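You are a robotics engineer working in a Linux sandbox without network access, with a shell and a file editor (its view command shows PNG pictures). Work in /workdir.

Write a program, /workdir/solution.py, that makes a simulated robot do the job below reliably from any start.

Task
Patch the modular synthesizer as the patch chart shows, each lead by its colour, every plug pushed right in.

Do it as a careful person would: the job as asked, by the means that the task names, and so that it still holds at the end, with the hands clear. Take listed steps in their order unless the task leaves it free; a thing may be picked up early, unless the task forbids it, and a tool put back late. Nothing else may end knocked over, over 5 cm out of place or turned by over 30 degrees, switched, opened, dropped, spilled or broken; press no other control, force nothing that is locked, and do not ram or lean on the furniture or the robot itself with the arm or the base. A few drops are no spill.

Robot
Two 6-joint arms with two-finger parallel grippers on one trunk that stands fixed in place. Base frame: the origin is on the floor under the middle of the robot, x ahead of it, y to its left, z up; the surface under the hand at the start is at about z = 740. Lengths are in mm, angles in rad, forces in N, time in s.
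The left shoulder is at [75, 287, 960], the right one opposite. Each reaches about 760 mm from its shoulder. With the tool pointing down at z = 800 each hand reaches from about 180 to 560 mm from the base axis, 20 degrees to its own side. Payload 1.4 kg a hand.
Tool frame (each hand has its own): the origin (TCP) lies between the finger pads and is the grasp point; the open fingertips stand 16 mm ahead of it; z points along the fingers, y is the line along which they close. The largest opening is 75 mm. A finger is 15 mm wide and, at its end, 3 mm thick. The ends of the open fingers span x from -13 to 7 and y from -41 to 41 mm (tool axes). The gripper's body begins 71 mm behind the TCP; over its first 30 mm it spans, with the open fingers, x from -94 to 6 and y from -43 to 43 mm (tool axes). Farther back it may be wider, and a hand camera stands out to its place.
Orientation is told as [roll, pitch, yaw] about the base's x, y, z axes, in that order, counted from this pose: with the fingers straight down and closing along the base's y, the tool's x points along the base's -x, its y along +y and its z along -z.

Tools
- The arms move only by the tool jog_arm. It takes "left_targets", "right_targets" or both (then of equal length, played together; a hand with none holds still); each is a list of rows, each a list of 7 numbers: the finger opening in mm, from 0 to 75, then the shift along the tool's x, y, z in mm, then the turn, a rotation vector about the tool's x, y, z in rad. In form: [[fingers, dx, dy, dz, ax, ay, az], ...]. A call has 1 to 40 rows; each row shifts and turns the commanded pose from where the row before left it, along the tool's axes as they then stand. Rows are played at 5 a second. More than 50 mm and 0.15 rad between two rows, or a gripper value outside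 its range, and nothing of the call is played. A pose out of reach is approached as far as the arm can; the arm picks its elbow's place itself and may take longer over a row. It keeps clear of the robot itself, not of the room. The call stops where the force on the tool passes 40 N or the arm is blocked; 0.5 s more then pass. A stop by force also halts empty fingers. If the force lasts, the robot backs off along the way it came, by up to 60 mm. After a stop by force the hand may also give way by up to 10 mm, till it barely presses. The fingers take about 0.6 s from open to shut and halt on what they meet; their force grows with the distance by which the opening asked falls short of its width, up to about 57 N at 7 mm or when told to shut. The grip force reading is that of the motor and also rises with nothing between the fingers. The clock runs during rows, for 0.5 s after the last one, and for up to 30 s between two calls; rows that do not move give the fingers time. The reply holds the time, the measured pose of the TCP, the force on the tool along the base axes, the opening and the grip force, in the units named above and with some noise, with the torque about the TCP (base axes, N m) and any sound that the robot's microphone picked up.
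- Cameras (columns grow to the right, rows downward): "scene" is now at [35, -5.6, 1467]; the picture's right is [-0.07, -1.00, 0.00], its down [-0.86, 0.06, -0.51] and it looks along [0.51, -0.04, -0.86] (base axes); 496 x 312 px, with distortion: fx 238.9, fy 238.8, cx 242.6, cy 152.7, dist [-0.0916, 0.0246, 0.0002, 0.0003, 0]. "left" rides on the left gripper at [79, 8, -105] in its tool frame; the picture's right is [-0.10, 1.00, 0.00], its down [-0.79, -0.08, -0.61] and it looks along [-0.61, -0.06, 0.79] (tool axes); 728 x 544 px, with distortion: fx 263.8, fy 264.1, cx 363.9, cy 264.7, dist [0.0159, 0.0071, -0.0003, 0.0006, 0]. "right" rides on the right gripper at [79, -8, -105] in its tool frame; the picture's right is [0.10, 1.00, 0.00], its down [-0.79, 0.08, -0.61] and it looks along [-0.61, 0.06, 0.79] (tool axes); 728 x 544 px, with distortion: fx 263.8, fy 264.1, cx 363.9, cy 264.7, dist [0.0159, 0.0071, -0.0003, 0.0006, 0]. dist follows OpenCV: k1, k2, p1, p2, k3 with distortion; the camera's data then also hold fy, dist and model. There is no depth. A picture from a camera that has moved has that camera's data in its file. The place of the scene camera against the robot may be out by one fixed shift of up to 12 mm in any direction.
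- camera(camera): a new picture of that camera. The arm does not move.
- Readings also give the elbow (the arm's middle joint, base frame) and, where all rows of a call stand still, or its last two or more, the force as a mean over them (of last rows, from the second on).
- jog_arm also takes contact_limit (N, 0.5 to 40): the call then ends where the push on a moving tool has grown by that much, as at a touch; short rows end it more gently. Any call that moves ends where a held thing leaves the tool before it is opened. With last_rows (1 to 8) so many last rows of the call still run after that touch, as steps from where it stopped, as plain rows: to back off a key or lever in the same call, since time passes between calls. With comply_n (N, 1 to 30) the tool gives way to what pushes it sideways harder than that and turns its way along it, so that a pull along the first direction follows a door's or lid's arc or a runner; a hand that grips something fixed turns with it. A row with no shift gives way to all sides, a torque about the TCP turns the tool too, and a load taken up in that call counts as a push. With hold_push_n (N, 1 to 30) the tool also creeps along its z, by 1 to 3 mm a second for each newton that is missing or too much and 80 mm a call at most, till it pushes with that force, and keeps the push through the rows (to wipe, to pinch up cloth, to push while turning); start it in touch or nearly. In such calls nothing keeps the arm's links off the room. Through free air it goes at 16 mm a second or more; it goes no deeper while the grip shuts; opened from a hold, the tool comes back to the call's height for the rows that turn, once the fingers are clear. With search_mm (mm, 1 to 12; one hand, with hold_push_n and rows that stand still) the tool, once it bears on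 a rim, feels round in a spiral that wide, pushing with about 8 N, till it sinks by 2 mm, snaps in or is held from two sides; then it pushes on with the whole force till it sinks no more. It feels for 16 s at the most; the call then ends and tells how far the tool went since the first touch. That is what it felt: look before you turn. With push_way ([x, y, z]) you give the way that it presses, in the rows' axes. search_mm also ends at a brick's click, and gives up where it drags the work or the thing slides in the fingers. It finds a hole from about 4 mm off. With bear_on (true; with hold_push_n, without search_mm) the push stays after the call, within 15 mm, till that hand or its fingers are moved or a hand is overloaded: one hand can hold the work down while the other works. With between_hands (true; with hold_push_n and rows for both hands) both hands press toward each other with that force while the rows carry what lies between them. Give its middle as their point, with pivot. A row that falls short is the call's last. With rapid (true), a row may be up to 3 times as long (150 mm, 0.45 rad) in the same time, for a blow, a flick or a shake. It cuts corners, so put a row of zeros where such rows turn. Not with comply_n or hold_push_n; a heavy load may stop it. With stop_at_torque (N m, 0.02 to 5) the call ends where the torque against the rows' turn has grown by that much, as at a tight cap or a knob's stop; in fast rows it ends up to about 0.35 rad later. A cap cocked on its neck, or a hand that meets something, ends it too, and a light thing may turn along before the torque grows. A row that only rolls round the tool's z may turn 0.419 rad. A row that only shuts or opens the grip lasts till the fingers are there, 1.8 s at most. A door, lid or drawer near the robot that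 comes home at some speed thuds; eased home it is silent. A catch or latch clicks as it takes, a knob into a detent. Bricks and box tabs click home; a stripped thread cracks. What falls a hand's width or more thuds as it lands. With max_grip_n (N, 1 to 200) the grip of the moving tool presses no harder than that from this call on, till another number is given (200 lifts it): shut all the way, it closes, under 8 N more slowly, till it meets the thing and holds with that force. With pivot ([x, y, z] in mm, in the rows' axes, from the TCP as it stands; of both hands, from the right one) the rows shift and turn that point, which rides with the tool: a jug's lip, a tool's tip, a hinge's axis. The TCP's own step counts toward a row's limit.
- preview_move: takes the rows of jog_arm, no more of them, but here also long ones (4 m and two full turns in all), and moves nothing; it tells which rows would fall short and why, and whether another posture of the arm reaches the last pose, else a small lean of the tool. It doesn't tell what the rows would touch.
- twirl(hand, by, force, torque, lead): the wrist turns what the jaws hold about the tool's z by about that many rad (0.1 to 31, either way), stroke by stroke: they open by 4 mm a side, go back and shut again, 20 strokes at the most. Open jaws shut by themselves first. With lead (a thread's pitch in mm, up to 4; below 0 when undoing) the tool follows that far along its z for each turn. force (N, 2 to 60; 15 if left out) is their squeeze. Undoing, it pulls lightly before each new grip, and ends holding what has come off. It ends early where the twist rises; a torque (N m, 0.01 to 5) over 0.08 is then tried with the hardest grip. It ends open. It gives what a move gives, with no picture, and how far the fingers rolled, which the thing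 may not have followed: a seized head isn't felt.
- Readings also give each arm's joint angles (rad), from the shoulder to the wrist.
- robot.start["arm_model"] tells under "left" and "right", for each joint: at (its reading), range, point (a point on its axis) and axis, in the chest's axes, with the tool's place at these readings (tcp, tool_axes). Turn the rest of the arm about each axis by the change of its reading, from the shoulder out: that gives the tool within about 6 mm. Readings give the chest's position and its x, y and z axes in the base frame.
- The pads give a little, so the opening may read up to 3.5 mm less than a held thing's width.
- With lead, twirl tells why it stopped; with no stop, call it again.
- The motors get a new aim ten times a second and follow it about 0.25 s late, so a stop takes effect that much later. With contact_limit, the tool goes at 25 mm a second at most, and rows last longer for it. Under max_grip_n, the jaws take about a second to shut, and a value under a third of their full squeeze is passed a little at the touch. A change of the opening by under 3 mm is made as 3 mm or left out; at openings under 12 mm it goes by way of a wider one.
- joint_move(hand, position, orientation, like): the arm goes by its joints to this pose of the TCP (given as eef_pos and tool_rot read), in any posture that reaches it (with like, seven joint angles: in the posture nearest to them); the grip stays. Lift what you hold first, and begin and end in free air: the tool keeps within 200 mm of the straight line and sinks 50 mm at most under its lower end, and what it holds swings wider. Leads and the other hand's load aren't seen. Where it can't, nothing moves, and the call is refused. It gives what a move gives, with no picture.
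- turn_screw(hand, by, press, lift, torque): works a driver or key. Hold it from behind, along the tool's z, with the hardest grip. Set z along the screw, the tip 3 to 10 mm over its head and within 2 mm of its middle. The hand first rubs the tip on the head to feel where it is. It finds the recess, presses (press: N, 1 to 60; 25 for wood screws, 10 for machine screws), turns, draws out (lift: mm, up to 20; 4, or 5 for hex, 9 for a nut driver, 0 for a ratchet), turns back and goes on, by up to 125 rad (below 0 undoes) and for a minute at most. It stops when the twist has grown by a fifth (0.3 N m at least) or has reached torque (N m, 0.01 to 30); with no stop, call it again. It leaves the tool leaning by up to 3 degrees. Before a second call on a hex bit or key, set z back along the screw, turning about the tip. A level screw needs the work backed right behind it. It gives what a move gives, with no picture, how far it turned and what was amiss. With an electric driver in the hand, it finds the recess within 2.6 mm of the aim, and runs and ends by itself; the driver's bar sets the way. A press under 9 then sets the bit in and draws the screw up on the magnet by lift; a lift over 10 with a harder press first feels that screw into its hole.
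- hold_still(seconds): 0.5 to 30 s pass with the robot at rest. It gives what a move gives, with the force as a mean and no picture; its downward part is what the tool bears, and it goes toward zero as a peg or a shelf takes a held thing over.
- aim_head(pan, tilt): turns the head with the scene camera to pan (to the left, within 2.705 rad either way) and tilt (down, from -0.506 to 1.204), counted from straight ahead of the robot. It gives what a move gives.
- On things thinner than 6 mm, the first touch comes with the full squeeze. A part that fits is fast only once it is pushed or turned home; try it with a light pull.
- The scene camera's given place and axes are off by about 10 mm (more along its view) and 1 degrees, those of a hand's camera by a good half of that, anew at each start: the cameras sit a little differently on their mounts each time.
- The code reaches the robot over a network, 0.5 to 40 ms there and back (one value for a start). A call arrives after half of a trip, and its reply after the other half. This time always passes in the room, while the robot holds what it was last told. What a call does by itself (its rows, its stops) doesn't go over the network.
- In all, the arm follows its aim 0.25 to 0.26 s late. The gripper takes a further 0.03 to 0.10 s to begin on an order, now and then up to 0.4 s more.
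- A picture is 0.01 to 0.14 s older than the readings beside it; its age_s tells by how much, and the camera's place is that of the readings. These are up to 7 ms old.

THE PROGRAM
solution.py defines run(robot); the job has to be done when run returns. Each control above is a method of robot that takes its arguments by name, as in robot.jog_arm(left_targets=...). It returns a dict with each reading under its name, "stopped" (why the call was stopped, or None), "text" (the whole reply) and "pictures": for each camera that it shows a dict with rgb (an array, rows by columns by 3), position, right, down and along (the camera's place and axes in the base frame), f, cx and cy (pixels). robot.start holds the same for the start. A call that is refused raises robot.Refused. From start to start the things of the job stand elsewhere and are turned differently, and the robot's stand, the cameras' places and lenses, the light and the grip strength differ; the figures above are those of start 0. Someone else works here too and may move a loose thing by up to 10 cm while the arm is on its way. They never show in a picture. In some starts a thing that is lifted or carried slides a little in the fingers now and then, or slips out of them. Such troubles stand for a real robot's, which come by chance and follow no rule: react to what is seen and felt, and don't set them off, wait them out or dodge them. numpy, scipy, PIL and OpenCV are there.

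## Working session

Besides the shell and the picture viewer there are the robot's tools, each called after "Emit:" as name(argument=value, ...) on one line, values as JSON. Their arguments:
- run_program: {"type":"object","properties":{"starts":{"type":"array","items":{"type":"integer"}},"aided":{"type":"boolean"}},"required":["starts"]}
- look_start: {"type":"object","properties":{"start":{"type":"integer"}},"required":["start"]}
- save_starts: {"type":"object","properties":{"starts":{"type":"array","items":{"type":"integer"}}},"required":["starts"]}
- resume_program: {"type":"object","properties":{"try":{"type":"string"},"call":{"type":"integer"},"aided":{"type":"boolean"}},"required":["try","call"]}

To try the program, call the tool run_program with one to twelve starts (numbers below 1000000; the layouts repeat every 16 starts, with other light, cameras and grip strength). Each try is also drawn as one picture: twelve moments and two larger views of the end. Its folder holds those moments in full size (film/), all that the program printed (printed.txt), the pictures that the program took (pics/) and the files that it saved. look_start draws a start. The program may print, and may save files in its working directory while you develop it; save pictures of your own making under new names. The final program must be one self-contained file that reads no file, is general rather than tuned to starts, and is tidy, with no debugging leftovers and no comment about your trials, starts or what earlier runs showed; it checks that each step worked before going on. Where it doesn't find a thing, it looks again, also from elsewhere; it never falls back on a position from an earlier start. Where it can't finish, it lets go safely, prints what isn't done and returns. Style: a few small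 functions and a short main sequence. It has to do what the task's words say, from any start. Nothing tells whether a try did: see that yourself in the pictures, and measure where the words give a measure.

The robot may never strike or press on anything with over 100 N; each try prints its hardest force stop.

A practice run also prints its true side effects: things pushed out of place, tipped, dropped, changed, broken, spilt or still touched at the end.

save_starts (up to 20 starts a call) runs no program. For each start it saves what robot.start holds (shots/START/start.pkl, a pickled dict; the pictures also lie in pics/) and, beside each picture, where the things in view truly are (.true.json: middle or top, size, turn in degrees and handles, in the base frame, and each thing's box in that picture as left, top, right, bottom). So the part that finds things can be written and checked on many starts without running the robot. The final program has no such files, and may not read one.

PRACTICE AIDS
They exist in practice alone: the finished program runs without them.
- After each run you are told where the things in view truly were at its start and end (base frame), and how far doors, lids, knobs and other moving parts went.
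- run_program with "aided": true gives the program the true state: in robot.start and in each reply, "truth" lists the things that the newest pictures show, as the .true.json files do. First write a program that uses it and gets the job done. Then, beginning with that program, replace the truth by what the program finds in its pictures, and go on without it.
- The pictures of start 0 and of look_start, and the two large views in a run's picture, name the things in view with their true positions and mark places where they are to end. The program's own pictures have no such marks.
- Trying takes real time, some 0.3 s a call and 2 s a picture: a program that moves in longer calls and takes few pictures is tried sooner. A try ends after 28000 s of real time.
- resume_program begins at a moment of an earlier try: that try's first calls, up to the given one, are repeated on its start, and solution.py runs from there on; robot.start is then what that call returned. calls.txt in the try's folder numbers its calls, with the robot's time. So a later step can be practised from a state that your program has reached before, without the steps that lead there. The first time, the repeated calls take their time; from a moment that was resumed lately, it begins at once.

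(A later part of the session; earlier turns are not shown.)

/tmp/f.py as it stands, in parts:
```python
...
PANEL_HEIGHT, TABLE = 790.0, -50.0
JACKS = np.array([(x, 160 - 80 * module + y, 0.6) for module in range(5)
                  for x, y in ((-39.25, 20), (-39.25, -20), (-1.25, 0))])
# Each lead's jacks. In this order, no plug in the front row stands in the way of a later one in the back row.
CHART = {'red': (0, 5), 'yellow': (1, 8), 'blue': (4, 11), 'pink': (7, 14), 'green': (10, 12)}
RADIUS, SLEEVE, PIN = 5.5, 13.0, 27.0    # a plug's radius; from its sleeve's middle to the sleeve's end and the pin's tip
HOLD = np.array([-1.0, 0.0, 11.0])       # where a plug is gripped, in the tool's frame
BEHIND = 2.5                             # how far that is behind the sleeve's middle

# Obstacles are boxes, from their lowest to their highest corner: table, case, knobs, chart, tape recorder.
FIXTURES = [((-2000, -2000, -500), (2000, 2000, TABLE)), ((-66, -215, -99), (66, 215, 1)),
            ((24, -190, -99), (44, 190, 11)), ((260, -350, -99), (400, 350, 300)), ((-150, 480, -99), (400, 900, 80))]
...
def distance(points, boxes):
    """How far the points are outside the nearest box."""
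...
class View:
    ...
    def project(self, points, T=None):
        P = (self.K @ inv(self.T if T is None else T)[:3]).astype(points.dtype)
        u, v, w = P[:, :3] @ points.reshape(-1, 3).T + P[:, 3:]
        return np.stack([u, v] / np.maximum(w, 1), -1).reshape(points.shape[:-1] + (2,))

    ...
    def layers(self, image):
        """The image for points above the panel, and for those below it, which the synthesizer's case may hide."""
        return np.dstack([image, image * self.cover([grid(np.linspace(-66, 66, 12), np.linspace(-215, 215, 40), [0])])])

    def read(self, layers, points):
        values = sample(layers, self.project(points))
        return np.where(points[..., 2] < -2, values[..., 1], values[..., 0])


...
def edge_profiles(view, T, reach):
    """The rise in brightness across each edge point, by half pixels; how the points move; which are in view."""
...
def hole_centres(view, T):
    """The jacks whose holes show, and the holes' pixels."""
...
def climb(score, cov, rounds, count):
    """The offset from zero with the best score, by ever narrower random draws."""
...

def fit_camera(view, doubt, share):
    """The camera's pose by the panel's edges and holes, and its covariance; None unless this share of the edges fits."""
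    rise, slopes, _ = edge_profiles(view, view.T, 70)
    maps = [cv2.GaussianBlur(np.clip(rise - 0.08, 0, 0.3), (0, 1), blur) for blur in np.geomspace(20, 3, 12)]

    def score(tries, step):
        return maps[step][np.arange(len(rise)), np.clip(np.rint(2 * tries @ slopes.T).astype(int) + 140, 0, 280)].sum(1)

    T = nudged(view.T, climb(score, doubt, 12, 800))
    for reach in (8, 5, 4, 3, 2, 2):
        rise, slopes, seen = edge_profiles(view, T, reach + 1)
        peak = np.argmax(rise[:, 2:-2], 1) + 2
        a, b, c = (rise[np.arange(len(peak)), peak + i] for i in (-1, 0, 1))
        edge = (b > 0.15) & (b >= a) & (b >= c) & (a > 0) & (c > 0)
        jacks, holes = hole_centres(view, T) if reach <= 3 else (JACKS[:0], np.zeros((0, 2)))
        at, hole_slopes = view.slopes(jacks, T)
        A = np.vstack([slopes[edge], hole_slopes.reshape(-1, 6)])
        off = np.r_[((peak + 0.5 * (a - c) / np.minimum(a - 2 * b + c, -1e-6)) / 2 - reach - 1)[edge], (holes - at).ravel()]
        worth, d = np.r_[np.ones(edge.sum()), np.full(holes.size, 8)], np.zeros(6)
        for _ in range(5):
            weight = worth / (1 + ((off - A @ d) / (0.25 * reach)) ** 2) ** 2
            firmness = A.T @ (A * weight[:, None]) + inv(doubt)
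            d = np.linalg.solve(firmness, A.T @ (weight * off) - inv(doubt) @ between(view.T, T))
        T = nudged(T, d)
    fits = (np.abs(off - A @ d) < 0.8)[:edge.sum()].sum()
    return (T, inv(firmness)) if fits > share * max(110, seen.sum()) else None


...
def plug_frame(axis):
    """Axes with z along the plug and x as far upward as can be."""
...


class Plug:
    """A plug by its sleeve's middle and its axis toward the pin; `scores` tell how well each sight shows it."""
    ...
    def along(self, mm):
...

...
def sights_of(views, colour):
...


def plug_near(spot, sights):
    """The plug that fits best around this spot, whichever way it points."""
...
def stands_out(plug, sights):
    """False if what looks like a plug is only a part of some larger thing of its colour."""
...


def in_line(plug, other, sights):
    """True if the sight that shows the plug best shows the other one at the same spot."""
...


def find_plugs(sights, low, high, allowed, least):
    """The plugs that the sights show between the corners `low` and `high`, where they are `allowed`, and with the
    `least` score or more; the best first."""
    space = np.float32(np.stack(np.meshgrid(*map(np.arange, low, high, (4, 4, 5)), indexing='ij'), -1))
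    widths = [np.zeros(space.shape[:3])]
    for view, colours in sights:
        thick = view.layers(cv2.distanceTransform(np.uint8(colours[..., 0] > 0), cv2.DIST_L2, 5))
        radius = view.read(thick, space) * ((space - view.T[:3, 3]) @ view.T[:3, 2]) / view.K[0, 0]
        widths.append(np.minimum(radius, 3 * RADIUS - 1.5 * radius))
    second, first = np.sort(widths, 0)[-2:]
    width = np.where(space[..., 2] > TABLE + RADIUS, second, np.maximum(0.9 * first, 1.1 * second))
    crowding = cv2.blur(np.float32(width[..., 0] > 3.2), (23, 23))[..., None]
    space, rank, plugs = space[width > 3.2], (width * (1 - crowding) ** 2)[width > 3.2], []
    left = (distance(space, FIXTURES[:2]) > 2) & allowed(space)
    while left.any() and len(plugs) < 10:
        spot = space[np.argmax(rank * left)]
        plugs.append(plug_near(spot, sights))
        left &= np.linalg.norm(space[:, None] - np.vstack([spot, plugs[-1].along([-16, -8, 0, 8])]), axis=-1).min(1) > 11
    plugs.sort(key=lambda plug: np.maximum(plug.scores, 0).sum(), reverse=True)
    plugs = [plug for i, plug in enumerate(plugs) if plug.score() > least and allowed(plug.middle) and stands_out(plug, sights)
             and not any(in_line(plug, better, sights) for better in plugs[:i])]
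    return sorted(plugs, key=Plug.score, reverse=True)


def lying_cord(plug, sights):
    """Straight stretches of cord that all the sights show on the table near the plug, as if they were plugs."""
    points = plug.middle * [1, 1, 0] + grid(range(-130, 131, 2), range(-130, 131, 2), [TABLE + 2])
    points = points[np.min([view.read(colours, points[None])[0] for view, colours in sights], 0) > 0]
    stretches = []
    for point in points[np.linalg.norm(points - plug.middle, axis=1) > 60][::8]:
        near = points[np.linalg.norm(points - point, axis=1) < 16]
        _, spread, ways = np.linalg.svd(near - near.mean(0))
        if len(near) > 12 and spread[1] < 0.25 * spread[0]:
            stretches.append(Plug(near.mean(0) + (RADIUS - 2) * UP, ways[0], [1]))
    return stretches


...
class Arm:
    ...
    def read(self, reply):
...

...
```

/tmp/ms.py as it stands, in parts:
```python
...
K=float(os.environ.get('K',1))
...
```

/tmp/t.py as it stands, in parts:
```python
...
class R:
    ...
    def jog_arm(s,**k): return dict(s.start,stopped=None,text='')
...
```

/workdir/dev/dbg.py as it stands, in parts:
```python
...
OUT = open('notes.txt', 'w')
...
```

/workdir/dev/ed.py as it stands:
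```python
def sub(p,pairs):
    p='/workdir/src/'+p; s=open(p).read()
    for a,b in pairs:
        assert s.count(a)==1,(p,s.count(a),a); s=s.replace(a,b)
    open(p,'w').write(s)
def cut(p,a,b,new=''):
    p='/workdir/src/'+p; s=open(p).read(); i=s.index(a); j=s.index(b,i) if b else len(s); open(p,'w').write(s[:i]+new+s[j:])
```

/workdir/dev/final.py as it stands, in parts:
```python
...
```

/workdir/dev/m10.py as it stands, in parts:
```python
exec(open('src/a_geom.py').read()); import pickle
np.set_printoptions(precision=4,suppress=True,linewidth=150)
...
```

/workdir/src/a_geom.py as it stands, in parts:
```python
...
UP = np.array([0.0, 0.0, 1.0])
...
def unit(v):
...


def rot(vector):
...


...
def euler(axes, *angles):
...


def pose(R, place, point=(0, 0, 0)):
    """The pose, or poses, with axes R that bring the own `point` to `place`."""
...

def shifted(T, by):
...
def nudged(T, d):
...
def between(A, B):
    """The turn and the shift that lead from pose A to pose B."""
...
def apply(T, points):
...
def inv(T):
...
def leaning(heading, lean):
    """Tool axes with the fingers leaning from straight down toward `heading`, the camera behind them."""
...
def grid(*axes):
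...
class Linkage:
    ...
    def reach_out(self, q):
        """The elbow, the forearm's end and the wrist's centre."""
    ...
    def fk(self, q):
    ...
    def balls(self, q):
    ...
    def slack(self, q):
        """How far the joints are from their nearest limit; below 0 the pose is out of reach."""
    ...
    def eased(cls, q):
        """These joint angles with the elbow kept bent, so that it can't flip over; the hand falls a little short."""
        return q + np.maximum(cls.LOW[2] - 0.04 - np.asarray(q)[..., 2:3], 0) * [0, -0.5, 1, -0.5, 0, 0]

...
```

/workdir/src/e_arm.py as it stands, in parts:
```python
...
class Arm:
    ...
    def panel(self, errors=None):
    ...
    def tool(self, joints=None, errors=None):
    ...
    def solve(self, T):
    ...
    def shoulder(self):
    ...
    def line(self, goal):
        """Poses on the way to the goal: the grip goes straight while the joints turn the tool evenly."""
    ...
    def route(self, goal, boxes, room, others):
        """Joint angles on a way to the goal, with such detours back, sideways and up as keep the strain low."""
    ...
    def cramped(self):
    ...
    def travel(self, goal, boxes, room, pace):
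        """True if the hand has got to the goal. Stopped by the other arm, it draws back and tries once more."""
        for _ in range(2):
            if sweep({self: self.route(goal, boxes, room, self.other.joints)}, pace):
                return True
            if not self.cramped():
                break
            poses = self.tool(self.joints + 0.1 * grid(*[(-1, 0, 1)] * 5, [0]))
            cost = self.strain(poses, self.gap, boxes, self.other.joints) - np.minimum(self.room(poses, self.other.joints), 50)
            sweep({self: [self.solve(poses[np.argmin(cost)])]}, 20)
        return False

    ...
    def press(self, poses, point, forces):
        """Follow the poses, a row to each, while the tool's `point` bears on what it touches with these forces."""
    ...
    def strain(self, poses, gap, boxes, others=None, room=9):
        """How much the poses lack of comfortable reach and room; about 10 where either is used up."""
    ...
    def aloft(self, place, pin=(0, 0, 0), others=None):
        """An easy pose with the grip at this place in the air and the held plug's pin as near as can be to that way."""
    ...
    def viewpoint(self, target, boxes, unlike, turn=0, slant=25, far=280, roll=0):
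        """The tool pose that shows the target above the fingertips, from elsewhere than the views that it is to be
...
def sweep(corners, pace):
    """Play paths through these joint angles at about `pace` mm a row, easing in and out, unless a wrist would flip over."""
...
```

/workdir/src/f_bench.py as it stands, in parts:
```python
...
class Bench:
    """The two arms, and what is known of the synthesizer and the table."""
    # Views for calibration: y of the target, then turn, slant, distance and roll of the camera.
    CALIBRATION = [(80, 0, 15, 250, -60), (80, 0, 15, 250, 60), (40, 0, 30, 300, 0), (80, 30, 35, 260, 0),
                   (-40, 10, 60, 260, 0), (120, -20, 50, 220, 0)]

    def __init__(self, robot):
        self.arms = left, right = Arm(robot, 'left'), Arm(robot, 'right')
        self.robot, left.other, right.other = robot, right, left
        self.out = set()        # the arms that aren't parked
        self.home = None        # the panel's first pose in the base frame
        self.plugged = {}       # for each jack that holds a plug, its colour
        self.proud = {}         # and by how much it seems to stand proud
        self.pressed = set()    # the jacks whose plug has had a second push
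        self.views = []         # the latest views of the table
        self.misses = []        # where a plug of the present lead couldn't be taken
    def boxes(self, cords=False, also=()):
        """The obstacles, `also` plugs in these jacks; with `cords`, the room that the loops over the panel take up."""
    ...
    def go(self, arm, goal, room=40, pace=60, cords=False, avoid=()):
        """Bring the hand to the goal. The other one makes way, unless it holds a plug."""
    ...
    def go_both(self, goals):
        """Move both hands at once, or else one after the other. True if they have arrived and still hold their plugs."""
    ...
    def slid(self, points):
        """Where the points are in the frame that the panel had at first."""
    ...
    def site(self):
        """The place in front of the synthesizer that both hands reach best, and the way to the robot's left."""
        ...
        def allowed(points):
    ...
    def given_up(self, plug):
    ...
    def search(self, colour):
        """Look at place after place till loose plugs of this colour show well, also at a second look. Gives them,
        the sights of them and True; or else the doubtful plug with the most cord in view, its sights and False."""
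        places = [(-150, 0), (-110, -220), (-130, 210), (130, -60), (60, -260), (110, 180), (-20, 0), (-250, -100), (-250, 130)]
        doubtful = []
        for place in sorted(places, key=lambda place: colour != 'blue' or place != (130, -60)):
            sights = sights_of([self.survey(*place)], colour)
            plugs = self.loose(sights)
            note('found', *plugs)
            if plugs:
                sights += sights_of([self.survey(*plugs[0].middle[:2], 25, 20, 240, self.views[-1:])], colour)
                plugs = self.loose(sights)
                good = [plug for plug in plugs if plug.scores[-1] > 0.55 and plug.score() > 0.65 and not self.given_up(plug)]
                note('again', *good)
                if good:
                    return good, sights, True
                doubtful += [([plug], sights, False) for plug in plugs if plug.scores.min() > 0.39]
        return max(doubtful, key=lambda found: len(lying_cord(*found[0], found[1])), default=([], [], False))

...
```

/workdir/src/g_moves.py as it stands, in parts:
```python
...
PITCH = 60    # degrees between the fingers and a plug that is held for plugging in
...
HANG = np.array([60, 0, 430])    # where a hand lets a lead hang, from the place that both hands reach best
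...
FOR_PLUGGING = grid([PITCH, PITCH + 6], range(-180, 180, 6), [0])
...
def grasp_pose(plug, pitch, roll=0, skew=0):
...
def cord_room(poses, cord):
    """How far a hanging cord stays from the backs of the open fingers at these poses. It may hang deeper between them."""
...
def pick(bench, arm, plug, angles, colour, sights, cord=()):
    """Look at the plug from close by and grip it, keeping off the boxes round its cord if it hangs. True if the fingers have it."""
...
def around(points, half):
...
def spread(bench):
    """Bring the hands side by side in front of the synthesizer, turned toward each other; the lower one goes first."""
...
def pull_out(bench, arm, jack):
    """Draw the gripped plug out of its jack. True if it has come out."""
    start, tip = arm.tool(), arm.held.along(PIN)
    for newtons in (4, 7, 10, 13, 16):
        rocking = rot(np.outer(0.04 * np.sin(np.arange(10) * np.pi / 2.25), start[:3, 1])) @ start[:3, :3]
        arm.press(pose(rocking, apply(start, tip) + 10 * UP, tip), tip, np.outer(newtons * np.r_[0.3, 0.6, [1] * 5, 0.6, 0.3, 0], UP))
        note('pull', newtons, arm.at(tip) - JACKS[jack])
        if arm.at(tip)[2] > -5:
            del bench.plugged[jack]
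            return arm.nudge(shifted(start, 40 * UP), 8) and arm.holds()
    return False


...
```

```bash
cd /workdir; cat > /tmp/e.py <<'EOF'
exec(open('/workdir/dev/ed.py').read())
sub('f_bench.py',[('''        places = [(-150, 0), (-110, -220), (-130, 210), (130, -60), (60, -260), (110, 180), (-20, 0), (-250, -100), (-250, 130)]
        doubtful = []
        for place in sorted(places, key=lambda place: colour != 'blue' or place != (130, -60)):
''','''        doubtful = []
        for place in self.PLACES:
'''),('''(120, -20, 50, 220, 0)]
''','''(120, -20, 50, 220, 0)]
    # Views of these places cover the table all round the synthesizer.
    PLACES = [(-150, 0), (-110, -220), (-130, 210), (130, -60), (60, -260), (110, 180), (-20, 0), (-250, -100), (-250, 130)]
''')])
EOF
python3 /tmp/e.py; python3 dev/final.py /tmp/f.py; awk 'length>120{print length": "$0}' /tmp/f.py; python3 - <<'EOF'
import ast,collections
t=ast.parse(open('/tmp/f.py').read())
names=collections.Counter()
for n in ast.walk(t):
    if isinstance(n,ast.Name) and isinstance(n.ctx,ast.Load): names[n.id]+=1
    if isinstance(n,ast.Attribute) and isinstance(n.ctx,ast.Load): names[n.attr]+=1
for n in ast.walk(t):
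    if isinstance(n,(ast.FunctionDef,ast.ClassDef)) and not names[n.name]: print('unused def',n.name)
    if isinstance(n,ast.Attribute) and isinstance(n.ctx,ast.Store) and not names[n.attr]: print('unused attr',n.attr)
    if isinstance(n,ast.Name) and isinstance(n.ctx,ast.Store) and not names[n.id]: print('unused name',n.id)
    if isinstance(n,ast.FunctionDef):
        loads={m.id for m in ast.walk(n) if isinstance(m,ast.Name) and isinstance(m.ctx,ast.Load)}
        for m in ast.walk(n):
            if isinstance(m,ast.Name) and isinstance(m.ctx,ast.Store) and m.id not in loads and m.id!='_': print('unused local',n.name,m.id)
        for a in n.args.args:
            if a.arg not in loads and a.arg not in('self','_'): print('unused arg',n.name,a.arg)
        if n.end_lineno-n.lineno>20: print('long',n.name,n.end_lineno-n.lineno+1)
EOF
```

```text
1471 lines; longest 144
132:     HAND = np.array([(-42, 0, -151), (-45, 0, -65), (86, 0, -118), *grid((-80, -9), (-54, 54), [-58]), *grid([-5], (-36, 36), [5])])
124:         R = euler('ZYX', q[..., 0], q[..., 1:4].sum(-1) - np.pi, np.pi / 2 - q[..., 4]) @ leaning(-np.degrees(q[..., 5]), 0)
130:         return np.concatenate([points[..., link, :] + x[:, None] * across + z[:, None] * along, apply(self.fk(q), self.HAND)], -2)
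122: RADIUS, SLEEVE, PIN = 5.5, 13.0, 27.0    # a plug's radius; from its sleeve's middle to the sleeve's end and the pin's tip
134:         source = cv2.initUndistortRectifyMap(self.K, np.array(picture['dist']), None, self.K, picture['rgb'].shape[1::-1], cv2.CV_32F)
123:                 cv2.fillConvexPoly(mask, cv2.convexHull(self.project(block).clip(-9000, 9000).round().astype(np.int32)), 0)
122:     rows = [(x, y, 0, 0, side, 0, 0) for y, side in ((120, 1), (40, -1), (-40, 1), (-120, -1)) for x in range(-61, 62, 5)]
121:     """The camera's pose by the panel's edges and holes, and its covariance; None unless this share of the edges fits."""
124:         off = np.r_[((peak + 0.5 * (a - c) / np.minimum(a - 2 * b + c, -1e-6)) / 2 - reach - 1)[edge], (holes - at).ravel()]
123: TINTS = {'red': (1.15, -0.17), 'yellow': (0.24, -1.4), 'blue': (-0.33, 0.46), 'green': (-0.75, -0.65), 'pink': (0.68, 0.3)}
144:     values = view.read(colours, np.float32(middles)[:, None] + np.float32(probes.reshape(-1, 3)) @ np.float32(np.stack([axes, across, rim], 1)))
138:     return other.scores[best] > 0.4 and np.linalg.norm(np.cross(unit(plug.middle - eye), other.along([-8, 0, 8]) - eye), axis=1).min() < 8
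121:         left &= np.linalg.norm(space[:, None] - np.vstack([spot, plugs[-1].along([-16, -8, 0, 8])]), axis=-1).min(1) > 11
127:     plugs = [plug for i, plug in enumerate(plugs) if plug.score() > least and allowed(plug.middle) and stands_out(plug, sights)
121:         """A view from the hand's camera, placed by the panel where that shows. It also notices if the panel has slid."""
123:         position, orientation, like = (self.reply[self.hand + name] for name in ('_eef_pos', '_tool_rot', '_joint angles'))
122:         poses = shifted(self.line(goal)[2 * steps[:, 0]], steps[:, 1:] * [-55, 55 * self.side, 30] @ self.panel()[:3, :3])
127:             cost = self.strain(poses, self.gap, boxes, self.other.joints) - np.minimum(self.room(poses, self.other.joints), 50)
126:         return self.linkage.room(self.solve(poses), self.other.linkage.balls(self.other.parked if others is None else others))
122:         lack = 1000 * np.maximum(0.1 - self.slack(poses), 0) ** 2 + np.maximum(18 - self.room(poses, others), 0) ** 2 / 25
122:         cost = np.abs(change) @ [1.5, 1.5, 0.3] + (slack < 0.05) * (1500 - 10000 * slack) + 100 * np.maximum(45 - room, 0)
124:     """Send the arms' aims along paths of joint angles, a row to each unless it is too far. True if nothing stopped them."""
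139:             reply = mover.robot.jog_arm(**{arm.hand + '_targets': arm.rows(path[rows]).tolist() for arm, path in paths.items()}, **options)
124:     """Play paths through these joint angles at about `pace` mm a row, easing in and out, unless a wrist would flip over."""
124:     PLACES = [(-150, 0), (-110, -220), (-130, 210), (130, -60), (60, -260), (110, 180), (-20, 0), (-250, -100), (-250, 130)]
121:         """Move both hands at once, or else one after the other. True if they have arrived and still hold their plugs."""
122:                    or self.arms[0].cramped() and all(self.go(arm, goal, 30, 30) for arm, goal in reversed(goals.items())))
128:         self.go(arm, arm.viewpoint(np.array(target, float), [*self.boxes(True), *avoid], unlike, *how), cords=True, avoid=avoid)
121:         """Let the arm learn its errors from views of the panel; those that fail get a second go. True if that worked."""
134:         places, shoulders = grid((-150, -240), range(-160, 161, 10), [0]), np.array([arm.shoulder() for arm in self.arms]) * [1, 1, 0]
121:         return sorted(find_plugs(sights, (-340, -440, TABLE + RADIUS), (240, 340, 40), allowed, 0.45), key=self.given_up)
125:                 good = [plug for plug in plugs if plug.scores[-1] > 0.55 and plug.score() > 0.65 and not self.given_up(plug)]
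123:     cost = 15 * np.sin(np.radians(skew)) ** 2 + np.abs(pitch - 90) / 25 + 3 * (skew > 90) + 20 * max(0.8 - plug.score(), 0)
125:         beside = plug.along(np.arange(-16, 9, 4))[:, None] + np.outer([-15, -12, -9, 9, 12, 15], plug_frame(plug.axis)[:, 1])
127:         cost += (roll / 9) ** 2 + 20 * bench.clutter(beside).mean() - 7 * ((pitch == PITCH) & (skew == 0) & (not bench.misses))
122:     """How far a hanging cord stays from the backs of the open fingers at these poses. It may hang deeper between them."""
128:     """The cost of the best grasp of the other hand's hanging plug, that hand's pose for it (None: as it is), and its angles."""
132:     in_the_way = np.maximum(16 - cord_room(grasp_pose(plug, *FOR_PLUGGING.T), cord[4:]), 0) ** 2 / 12 + (FOR_PLUGGING[:, 0] > PITCH)
130:         move = np.eye(4) if turn is None else pose(rot(np.radians(turn) * UP), bench.site()[0] + HANG - (30, 0, 280), plug.middle)
121:     strain += np.interp(elbow, (0.5, 0.62, 0.72, 0.9), (16, 12, 2, 0)) + 5 * (wrist - np.pi / 2) ** 2 + 2 * headings ** 4
138:         detours = [12 + max(np.linalg.norm(span) - 170, 0) + np.linalg.norm(JACKS[spare] - JACKS[last]) / 15 + 3 * (JACKS[spare][0] > -20)
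132:     """Look at the plug from close by and grip it, keeping off the boxes round its cord if it hangs. True if the fingers have it."""
130:     if seen.scores[-1] < 0.45 or seen.axis @ plug.axis < 0.85 or arm.slack(goal) < -0.08 or arm.room(goal, arm.other.joints) < -5:
126:     start = poses[np.argmin(arm.strain(poses, 0, bench.boxes()) + 5 * np.abs(poses[:, :2, 2] - [0.5 + 0.25 * way, 0]).sum(1))]
122:             arm.press(np.array([shifted(start, (gone + 8) * along)] * len(pulse)), HOLD, np.outer(newtons * pulse, along))
130:         sights += sights_of([bench.view(arm, spot, turn, 60, 240, avoid=avoid, unlike=[view for view, _ in sights[-2:]])], colour)
127:             if pick(bench, arm, plug, angles, colour, sights, around([*cord[::2], *np.linspace(cord[-1], upper.at(), 6)], 10)):
129:     if spread(bench) and bench.go_both({arm.other: top, arm: arm.aloft(site + HANG + chord, unit(chord), arm.other.solve(top))}):
122: # Strokes of the pin in search of the hole: how far to the side, and from where to where along the camera's line of sight.
126:     """Push the plug down, rocking it so that it doesn't jam, and farther to the side of `lean`. True if it has snapped in."""
122:     """Push the plug home from where the hole has caught it. Whether it has snapped in; None if it isn't even in the hole.
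134:         arm.press(pose(rocking, apply(start, tip) + 10 * UP, tip), tip, np.outer(newtons * np.r_[0.3, 0.6, [1] * 5, 0.6, 0.3, 0], UP))
long fit_camera 26
long find_plugs 22
long play 22
long take_hanging 23
unused def run
unused def __init__
unused def __init__
unused def __init__
unused def __init__
long look 22
unused def __init__
unused name _
unused name _
unused name _
unused name _
unused name _
unused name _
unused name _
unused name _
unused name _
unused name _
unused name _
unused name _
unused name _
unused name _
unused name _
unused name _
unused name _
unused name _
unused name _
unused name _
```

```bash
cd /workdir; cp -r src dev/src_058; cat > /tmp/e.py <<'EOF'
exec(open('/workdir/dev/ed.py').read())
sub('a_geom.py',[
('''    HAND = np.array([(-42, 0, -151), (-45, 0, -65), (86, 0, -118), *grid((-80, -9), (-54, 54), [-58]), *grid([-5], (-36, 36), [5])])''',
'''    HAND = np.array([(-42, 0, -151), (-45, 0, -65), (86, 0, -118),
                     *grid((-80, -9), (-54, 54), [-58]), *grid([-5], (-36, 36), [5])])'''),
('''        R = euler('ZYX', q[..., 0], q[..., 1:4].sum(-1) - np.pi, np.pi / 2 - q[..., 4]) @ leaning(-np.degrees(q[..., 5]), 0)
        return pose(R, self.reach_out(q)[..., 2, :], -self.TCP)''',
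'''        wrist = euler('ZYX', q[..., 0], q[..., 1:4].sum(-1) - np.pi, np.pi / 2 - q[..., 4])
        return pose(wrist @ leaning(-np.degrees(q[..., 5]), 0), self.reach_out(q)[..., 2, :], -self.TCP)'''),
('''        return np.concatenate([points[..., link, :] + x[:, None] * across + z[:, None] * along, apply(self.fk(q), self.HAND)], -2)''',
'''        in_links = points[..., link, :] + x[:, None] * across + z[:, None] * along
        return np.concatenate([in_links, apply(self.fk(q), self.HAND)], -2)'''),
('''        """These joint angles with the elbow kept bent, so that it can't flip over; the hand falls a little short."""''',
'''        """These joint angles with the elbow kept bent, so that it can't flip over; the hand falls a little short."""'''),
])
sub('b_world.py',[
('''JACKS = np.array([(x, 160''','''# The jacks, module by module from the left: front left, front right, back.
JACKS = np.array([(x, 160'''),
('''# Each lead's jacks. In this order, no plug in the front row stands in the way of a later one in the back row.
''','''# The patch chart. In this order, no plug in the front row stands in the way of a later one in the back row.
'''),
('''CHART = {'red': (0, 5), 'yellow': (1, 8), 'blue': (4, 11), 'pink': (7, 14), 'green': (10, 12)}
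RADIUS, SLEEVE, PIN = 5.5, 13.0, 27.0    # a plug's radius; from its sleeve's middle to the sleeve's end and the pin's tip
HOLD = np.array([-1.0, 0.0, 11.0])       # where a plug is gripped, in the tool's frame
BEHIND = 2.5                             # how far that is behind the sleeve's middle
''','''CHART = {'red': (0, 5),        # sequencer PITCH to oscillator PITCH
         'yellow': (1, 8),     # sequencer GATE to envelope GATE
         'blue': (4, 11),      # oscillator PULSE to filter IN
         'pink': (7, 14),      # envelope OUT to amplifier LEVEL
         'green': (10, 12)}    # filter LOW to amplifier IN

RADIUS = 5.5                          # of a plug's sleeve
SLEEVE, PIN = 13.0, 27.0              # from the sleeve's middle to its end and to the pin's tip
HOLD = np.array([-1.0, 0.0, 11.0])    # where a plug is gripped, in the tool's frame
BEHIND = 2.5                          # how far that is behind the sleeve's middle
''')])
sub('c_view.py',[
('''        source = cv2.initUndistortRectifyMap(self.K, np.array(picture['dist']), None, self.K, picture['rgb'].shape[1::-1], cv2.CV_32F)
''','''        size = picture['rgb'].shape[1::-1]
        source = cv2.initUndistortRectifyMap(self.K, np.array(picture['dist']), None, self.K, size, cv2.CV_32F)
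'''),
('''                cv2.fillConvexPoly(mask, cv2.convexHull(self.project(block).clip(-9000, 9000).round().astype(np.int32)), 0)
''','''                pixels = self.project(block).clip(-9000, 9000).round().astype(np.int32)
                cv2.fillConvexPoly(mask, cv2.convexHull(pixels), 0)
'''),
('''    rows = [(x, y, 0, 0, side, 0, 0) for y, side in ((120, 1), (40, -1), (-40, 1), (-120, -1)) for x in range(-61, 62, 5)]
''','''    seams = (120, 1), (40, -1), (-40, 1), (-120, -1)
    rows = [(x, y, 0, 0, side, 0, 0) for y, side in seams for x in range(-61, 62, 5)]
'''),
])
cut('c_view.py','def fit_camera(',None,'''def rough_camera(view, doubt):
    """The camera's pose, within this covariance of the expected one, that puts most edge points on edges."""
    rise, slopes, _ = edge_profiles(view, view.T, 70)
    maps = [cv2.GaussianBlur(np.clip(rise - 0.08, 0, 0.3), (0, 1), blur) for blur in np.geomspace(20, 3, 12)]

    def score(tries, step):
        return maps[step][np.arange(len(rise)), np.clip(np.rint(2 * tries @ slopes.T).astype(int) + 140, 0, 280)].sum(1)

    return nudged(view.T, climb(score, doubt, 12, 800))


def fit_camera(view, doubt, share):
    """The camera's pose by the panel's edges and holes, and its covariance; None unless this share of edges fits."""
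    T = rough_camera(view, doubt)
    for reach in (8, 5, 4, 3, 2, 2):
        rise, slopes, seen = edge_profiles(view, T, reach + 1)
        peak = np.argmax(rise[:, 2:-2], 1) + 2
        a, b, c = (rise[np.arange(len(peak)), peak + i] for i in (-1, 0, 1))
        edge = (b > 0.15) & (b >= a) & (b >= c) & (a > 0) & (c > 0)
        edge_off = (peak + 0.5 * (a - c) / np.minimum(a - 2 * b + c, -1e-6)) / 2 - reach - 1
        jacks, holes = hole_centres(view, T) if reach <= 3 else (JACKS[:0], np.zeros((0, 2)))
        at, hole_slopes = view.slopes(jacks, T)
        A, off = np.vstack([slopes[edge], hole_slopes.reshape(-1, 6)]), np.r_[edge_off[edge], (holes - at).ravel()]
        worth, d = np.r_[np.ones(edge.sum()), np.full(holes.size, 8)], np.zeros(6)
        for _ in range(5):
            weight = worth / (1 + ((off - A @ d) / (0.25 * reach)) ** 2) ** 2
            firmness = A.T @ (A * weight[:, None]) + inv(doubt)
            d = np.linalg.solve(firmness, A.T @ (weight * off) - inv(doubt) @ between(view.T, T))
        T = nudged(T, d)
    fits = (np.abs(off - A @ d) < 0.8)[:edge.sum()].sum()
    view.fit = fits, seen.sum(), len(jacks)
    return (T, inv(firmness)) if fits > share * max(110, seen.sum()) else None
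''')
sub('d_plug.py',[
("""'blue': (-0.33, 0.46), 'green': (-0.75, -0.65), 'pink': (0.68, 0.3)}""","""'blue': (-0.33, 0.46),
         'green': (-0.75, -0.65), 'pink': (0.68, 0.3)}"""),
('''    values = view.read(colours, np.float32(middles)[:, None] + np.float32(probes.reshape(-1, 3)) @ np.float32(np.stack([axes, across, rim], 1)))
''','''    frames = np.float32(np.stack([axes, across, rim], 1))
    values = view.read(colours, np.float32(middles)[:, None] + np.float32(probes.reshape(-1, 3)) @ frames)
'''),
('''    return other.scores[best] > 0.4 and np.linalg.norm(np.cross(unit(plug.middle - eye), other.along([-8, 0, 8]) - eye), axis=1).min() < 8
''','''    apart = np.linalg.norm(np.cross(unit(plug.middle - eye), other.along([-8, 0, 8]) - eye), axis=1).min()
    return other.scores[best] > 0.4 and apart < 8
'''),
])
cut('d_plug.py','def find_plugs(','def lying_cord(','''def thick_spots(sights, low, high):
    """The points between the corners `low` and `high` where the colour is about as thick as a plug, and their rank."""
    space = np.float32(np.stack(np.meshgrid(*map(np.arange, low, high, (4, 4, 5)), indexing='ij'), -1))
    widths = [np.zeros(space.shape[:3])]
    for view, colours in sights:
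        thick = view.layers(cv2.distanceTransform(np.uint8(colours[..., 0] > 0), cv2.DIST_L2, 5))
        radius = view.read(thick, space) * ((space - view.T[:3, 3]) @ view.T[:3, 2]) / view.K[0, 0]
        widths.append(np.minimum(radius, 3 * RADIUS - 1.5 * radius))
    second, first = np.sort(widths, 0)[-2:]
    width = np.where(space[..., 2] > TABLE + RADIUS, second, np.maximum(0.9 * first, 1.1 * second))
    crowding = cv2.blur(np.float32(width[..., 0] > 3.2), (23, 23))[..., None]
    return space[width > 3.2], (width * (1 - crowding) ** 2)[width > 3.2]


def find_plugs(sights, low, high, allowed, least):
    """The plugs that the sights show between the corners `low` and `high`, where they are `allowed`, and with the
    `least` score or more; the best first."""
    (spots, rank), plugs = thick_spots(sights, low, high), []
    left = (distance(spots, FIXTURES[:2]) > 2) & allowed(spots)
    while left.any() and len(plugs) < 10:
        spot = spots[np.argmax(rank * left)]
        plugs.append(plug_near(spot, sights))
        taken = np.vstack([spot, plugs[-1].along([-16, -8, 0, 8])])
        left &= np.linalg.norm(spots[:, None] - taken, axis=-1).min(1) > 11
    plugs.sort(key=lambda plug: np.maximum(plug.scores, 0).sum(), reverse=True)
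    plugs = [plug for i, plug in enumerate(plugs)
             if plug.score() > least and allowed(plug.middle) and stands_out(plug, sights)
             and not any(in_line(plug, better, sights) for better in plugs[:i])]
    return sorted(plugs, key=Plug.score, reverse=True)


''')
sub('e_arm.py',[
('''        """A view from the hand's camera, placed by the panel where that shows. It also notices if the panel has slid."""''',
'''        """A view from the hand's camera, placed by the panel where that shows, even if the panel has slid."""'''),
('''        position, orientation, like = (self.reply[self.hand + name] for name in ('_eef_pos', '_tool_rot', '_joint angles'))
        with contextlib.suppress(self.robot.Refused):
            self.read(self.robot.joint_move(hand=self.hand, position=position, orientation=orientation, like=like))''',
'''        place, turn, angles = (self.reply[self.hand + name] for name in ('_eef_pos', '_tool_rot', '_joint angles'))
        with contextlib.suppress(self.robot.Refused):
            self.read(self.robot.joint_move(hand=self.hand, position=place, orientation=turn, like=angles))'''),
('''        poses = shifted(self.line(goal)[2 * steps[:, 0]], steps[:, 1:] * [-55, 55 * self.side, 30] @ self.panel()[:3, :3])
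''','''        detours = steps[:, 1:] * [-55, 55 * self.side, 30] @ self.panel()[:3, :3]
        poses = shifted(self.line(goal)[2 * steps[:, 0]], detours)
'''),
('''            poses = self.tool(self.joints + 0.1 * grid(*[(-1, 0, 1)] * 5, [0]))
            cost = self.strain(poses, self.gap, boxes, self.other.joints) - np.minimum(self.room(poses, self.other.joints), 50)
''','''            poses, others = self.tool(self.joints + 0.1 * grid(*[(-1, 0, 1)] * 5, [0])), self.other.joints
            cost = self.strain(poses, self.gap, boxes, others) - np.minimum(self.room(poses, others), 50)
'''),
('''        return self.linkage.room(self.solve(poses), self.other.linkage.balls(self.other.parked if others is None else others))
''','''        balls = self.other.linkage.balls(self.other.parked if others is None else others)
        return self.linkage.room(self.solve(poses), balls)
'''),
('''        lack = 1000 * np.maximum(0.1 - self.slack(poses), 0) ** 2 + np.maximum(18 - self.room(poses, others), 0) ** 2 / 25
''','''        lack = 1000 * np.maximum(0.1 - self.slack(poses), 0) ** 2
        lack += np.maximum(18 - self.room(poses, others), 0) ** 2 / 25
'''),
('''        cost = np.abs(change) @ [1.5, 1.5, 0.3] + (slack < 0.05) * (1500 - 10000 * slack) + 100 * np.maximum(45 - room, 0)
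''','''        cost = np.abs(change) @ [1.5, 1.5, 0.3] + (slack < 0.05) * (1500 - 10000 * slack)
        cost += 100 * np.maximum(45 - room, 0)
'''),
('''    """Send the arms' aims along paths of joint angles, a row to each unless it is too far. True if nothing stopped them."""''',
'''    """Send the arms' aims along paths of joint angles, a row to each unless that is too far. True if not stopped."""'''),
('''        try:
            reply = mover.robot.jog_arm(**{arm.hand + '_targets': arm.rows(path[rows]).tolist() for arm, path in paths.items()}, **options)
''','''        targets = {arm.hand + '_targets': arm.rows(path[rows]).tolist() for arm, path in paths.items()}
        try:
            reply = mover.robot.jog_arm(**targets, **options)
'''),
('''    """Play paths through these joint angles at about `pace` mm a row, easing in and out, unless a wrist would flip over."""''',
'''    """Play paths through these joint angles at about `pace` mm a row, easing in and out, unless a wrist would flip."""'''),
])
sub('f_bench.py',[
('''    PLACES = [(-150, 0), (-110, -220), (-130, 210), (130, -60), (60, -260), (110, 180), (-20, 0), (-250, -100), (-250, 130)]
''','''    PLACES = [(-150, 0), (-110, -220), (-130, 210), (130, -60), (60, -260), (110, 180),
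              (-20, 0), (-250, -100), (-250, 130)]
'''),
('''        """Move both hands at once, or else one after the other. True if they have arrived and still hold their plugs."""
        arrived = (sweep({arm: arm.route(goal, self.boxes(), 30, None) for arm, goal in goals.items()}, 40)
                   or self.arms[0].cramped() and all(self.go(arm, goal, 30, 30) for arm, goal in reversed(goals.items())))
''','''        """Move both hands at once, or else one after the other. True if they arrive and still hold their plugs."""
        arrived = sweep({arm: arm.route(goal, self.boxes(), 30, None) for arm, goal in goals.items()}, 40)
        if not arrived and self.arms[0].cramped():
            arrived = all(self.go(arm, goal, 30, 30) for arm, goal in reversed(goals.items()))
'''),
('''        self.go(arm, arm.viewpoint(np.array(target, float), [*self.boxes(True), *avoid], unlike, *how), cords=True, avoid=avoid)
''','''        goal = arm.viewpoint(np.array(target, float), [*self.boxes(True), *avoid], unlike, *how)
        self.go(arm, goal, cords=True, avoid=avoid)
'''),
('''        """Let the arm learn its errors from views of the panel; those that fail get a second go. True if that worked."""''',
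'''        """Let the arm learn its errors from views of the panel, with a second go at those that fail. True if it has."""'''),
('''        places, shoulders = grid((-150, -240), range(-160, 161, 10), [0]), np.array([arm.shoulder() for arm in self.arms]) * [1, 1, 0]
''','''        places = grid((-150, -240), range(-160, 161, 10), [0])
        shoulders = np.array([arm.shoulder() for arm in self.arms]) * [1, 1, 0]
'''),
('''        return sorted(find_plugs(sights, (-340, -440, TABLE + RADIUS), (240, 340, 40), allowed, 0.45), key=self.given_up)
''','''        plugs = find_plugs(sights, (-340, -440, TABLE + RADIUS), (240, 340, 40), allowed, 0.45)
        return sorted(plugs, key=self.given_up)
'''),
('''                good = [plug for plug in plugs if plug.scores[-1] > 0.55 and plug.score() > 0.65 and not self.given_up(plug)]
''','''                good = [plug for plug in plugs
                        if plug.scores[-1] > 0.55 and plug.score() > 0.65 and not self.given_up(plug)]
'''),
])
sub('g_moves.py',[
('''    cost = 15 * np.sin(np.radians(skew)) ** 2 + np.abs(pitch - 90) / 25 + 3 * (skew > 90) + 20 * max(0.8 - plug.score(), 0)
    cost += np.square(arm.solve(poses)[:, 4:] - [np.pi / 2, 0]) @ [4, 0.4]
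''','''    cost = 15 * np.sin(np.radians(skew)) ** 2 + np.abs(pitch - 90) / 25 + 3 * (skew > 90)
    cost += 20 * max(0.8 - plug.score(), 0) + np.square(arm.solve(poses)[:, 4:] - [np.pi / 2, 0]) @ [4, 0.4]
'''),
('''        beside = plug.along(np.arange(-16, 9, 4))[:, None] + np.outer([-15, -12, -9, 9, 12, 15], plug_frame(plug.axis)[:, 1])
        cost += (roll / 9) ** 2 + 20 * bench.clutter(beside).mean() - 7 * ((pitch == PITCH) & (skew == 0) & (not bench.misses))
''','''        beside = np.outer([-15, -12, -9, 9, 12, 15], plug_frame(plug.axis)[:, 1])
        clutter = bench.clutter(plug.along(np.arange(-16, 9, 4))[:, None] + beside).mean()
        cost += (roll / 9) ** 2 + 20 * clutter - 7 * ((pitch == PITCH) & (skew == 0) & (not bench.misses))
'''),
('''    """How far a hanging cord stays from the backs of the open fingers at these poses. It may hang deeper between them."""''',
'''    """How far a hanging cord stays from the backs of the open fingers at these poses; it may come in between them."""'''),
('''    """The cost of the best grasp of the other hand's hanging plug, that hand's pose for it (None: as it is), and its angles."""
    upper, options = arm.other, []
    in_the_way = np.maximum(16 - cord_room(grasp_pose(plug, *FOR_PLUGGING.T), cord[4:]), 0) ** 2 / 12 + (FOR_PLUGGING[:, 0] > PITCH)
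''','''    """The best grasp of the plug that hangs from the other hand: its cost, that hand's pose for it (None if that may
    stay as it is) and its angles."""
    upper, options, place = arm.other, [], bench.site()[0] + HANG - (30, 0, 280)
    room = cord_room(grasp_pose(plug, *FOR_PLUGGING.T), cord[4:])
    in_the_way = np.maximum(16 - room, 0) ** 2 / 12 + (FOR_PLUGGING[:, 0] > PITCH)
'''),
('''pose(rot(np.radians(turn) * UP), bench.site()[0] + HANG - (30, 0, 280), plug.middle)''','''pose(rot(np.radians(turn) * UP), place, plug.middle)'''),
('''    strain += np.interp(elbow, (0.5, 0.62, 0.72, 0.9), (16, 12, 2, 0)) + 5 * (wrist - np.pi / 2) ** 2 + 2 * headings ** 4
''','''    strain += np.interp(elbow, (0.5, 0.62, 0.72, 0.9), (16, 12, 2, 0))
    strain += 5 * (wrist - np.pi / 2) ** 2 + 2 * headings ** 4
'''),
('''        detours = [12 + max(np.linalg.norm(span) - 170, 0) + np.linalg.norm(JACKS[spare] - JACKS[last]) / 15 + 3 * (JACKS[spare][0] > -20)
                   for spare in set(jacks) - needs for last in needs - set(jacks)]
''','''        detours = [12 + max(np.linalg.norm(span) - 170, 0) + np.linalg.norm(JACKS[spare] - JACKS[last]) / 15
                   + 3 * (JACKS[spare][0] > -20) for spare in set(jacks) - needs for last in needs - set(jacks)]
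'''),
('''    """Look at the plug from close by and grip it, keeping off the boxes round its cord if it hangs. True if the fingers have it."""''',
'''    """Look at the plug from close by and grip it, keeping off the boxes round a hanging cord. True if it is held."""'''),
('''    if seen.scores[-1] < 0.45 or seen.axis @ plug.axis < 0.85 or arm.slack(goal) < -0.08 or arm.room(goal, arm.other.joints) < -5:
        return False
''','''    as_expected = seen.scores[-1] >= 0.45 and seen.axis @ plug.axis >= 0.85
    if not as_expected or arm.slack(goal) < -0.08 or arm.room(goal, arm.other.joints) < -5:
        return False
'''),
('''    start = poses[np.argmin(arm.strain(poses, 0, bench.boxes()) + 5 * np.abs(poses[:, :2, 2] - [0.5 + 0.25 * way, 0]).sum(1))]
    arm.gap = 0
''','''    askew = np.abs(poses[:, :2, 2] - [0.5 + 0.25 * way, 0]).sum(1)
    start, arm.gap = poses[np.argmin(arm.strain(poses, 0, bench.boxes()) + 5 * askew)], 0
'''),
('''            arm.press(np.array([shifted(start, (gone + 8) * along)] * len(pulse)), HOLD, np.outer(newtons * pulse, along))
''','''            arm.press(shifted(start, [(gone + 8) * along] * len(pulse)), HOLD, np.outer(newtons * pulse, along))
'''),
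('''        sights += sights_of([bench.view(arm, spot, turn, 60, 240, avoid=avoid, unlike=[view for view, _ in sights[-2:]])], colour)
''','''        earlier = [view for view, _ in sights[-2:]]
        sights += sights_of([bench.view(arm, spot, turn, 60, 240, avoid=avoid, unlike=earlier)], colour)
'''),
('''            if pick(bench, arm, plug, angles, colour, sights, around([*cord[::2], *np.linspace(cord[-1], upper.at(), 6)], 10)):
''','''            boxes = around([*cord[::2], *np.linspace(cord[-1], upper.at(), 6)], 10)
            if pick(bench, arm, plug, angles, colour, sights, boxes):
'''),
('''    if spread(bench) and bench.go_both({arm.other: top, arm: arm.aloft(site + HANG + chord, unit(chord), arm.other.solve(top))}):
''','''    below = arm.aloft(site + HANG + chord, unit(chord), arm.other.solve(top))
    if spread(bench) and bench.go_both({arm.other: top, arm: below}):
'''),
('''# Strokes of the pin in search of the hole: how far to the side, and from where to where along the camera's line of sight.''',
'''# Strokes of the pin in search of the hole: how far to the side, and from where to where along the line of sight.'''),
('''    """Push the plug down, rocking it so that it doesn't jam, and farther to the side of `lean`. True if it has snapped in."""''',
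'''    """Push the plug down, rocking it so that it doesn't jam, more to the side of `lean`. True if it snaps in."""'''),
('''    """Push the plug home from where the hole has caught it. Whether it has snapped in; None if it isn't even in the hole.''',
'''    """Push the plug home from where the hole has caught it. Whether it has snapped in; None if it isn't in the hole.'''),
('''    start, tip = arm.tool(), arm.held.along(PIN)
    for newtons in (4, 7, 10, 13, 16):
        rocking = rot(np.outer(0.04 * np.sin(np.arange(10) * np.pi / 2.25), start[:3, 1])) @ start[:3, :3]
        arm.press(pose(rocking, apply(start, tip) + 10 * UP, tip), tip, np.outer(newtons * np.r_[0.3, 0.6, [1] * 5, 0.6, 0.3, 0], UP))
''','''    start, tip, pulse = arm.tool(), arm.held.along(PIN), np.r_[0.3, 0.6, [1] * 5, 0.6, 0.3, 0]
    rocking = rot(np.outer(0.04 * np.sin(np.arange(10) * np.pi / 2.25), start[:3, 1])) @ start[:3, :3]
    for newtons in (4, 7, 10, 13, 16):
        arm.press(pose(rocking, apply(start, tip) + 10 * UP, tip), tip, np.outer(newtons * pulse, UP))
'''),
])
EOF
python3 /tmp/e.py && python3 dev/final.py /tmp/f.py; awk 'length>120{print length": "$0}' /tmp/f.py; python3 - <<'EOF'
import numpy as np
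exec(open('/tmp/f.py').read())
print(shifted(np.eye(4), [3*UP]*2).shape)
import builtins,ast
t=ast.parse(open('/tmp/f.py').read()); G=set(globals())|set(dir(builtins))
for f in ast.walk(t):
    if isinstance(f,ast.FunctionDef) and f.col_offset<=4:
        loc={m.id for m in ast.walk(f) if isinstance(m,ast.Name) and isinstance(m.ctx,ast.Store)}|{m.arg for m in ast.walk(f) if isinstance(m,ast.arg)}|{m.name for m in ast.walk(f) if isinstance(m,(ast.FunctionDef,ast.ExceptHandler))}
        bad={m.id for m in ast.walk(f) if isinstance(m,ast.Name) and m.id not in loc|G}
        if bad: print(f.name,bad)
EOF
```

```text
1517 lines; longest 120
(2, 4, 4)
score {'maps', 'slopes', 'rise'}
share {'red', 'blue', 'colour'}
beginning {'bench'}
```

```bash
cd /workdir; cat > /tmp/r.py <<'EOF'
import glob,pickle,numpy as np,cv2
def env(d):
    g={}
    for f in sorted(glob.glob(d+'/[a-y]_*.py')): exec(open(f).read(),g)
    g['pickle']=pickle; exec(open('/workdir/dev/logs.py').read(),g); return g
A,B=env('/workdir/dev/src_058'),env('/workdir/src'); L=A['load']('051_start35')
for i in (3,13,14,24,40):
    out=[]
    for g in (A,B):
        v=g['view_of'](L[i]); f=g['fit_camera'](v,np.diag([1e-4]*3+[9]*3),0.4)
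        P=g['find_plugs'](g['sights_of']([v],'red'),(-340,-440,-44.5),(240,340,40),lambda p:p[...,0]<195,0.45)
        out.append(np.r_[f[0].ravel() if f else [],np.ravel([p.middle for p in P]),g['Linkage'](1).balls(L[i]['joints']).ravel()])
    print(i,len(out[0]),np.abs(out[0]-out[1]).max())
EOF
python3 /tmp/r.py; python3 dev/final.py; cp solution.py dev/sol_059.py
```

```text
3 64 0.0
13 67 0.0
14 61 0.0
24 61 0.0
40 61 0.0
1517 lines; longest 120
```

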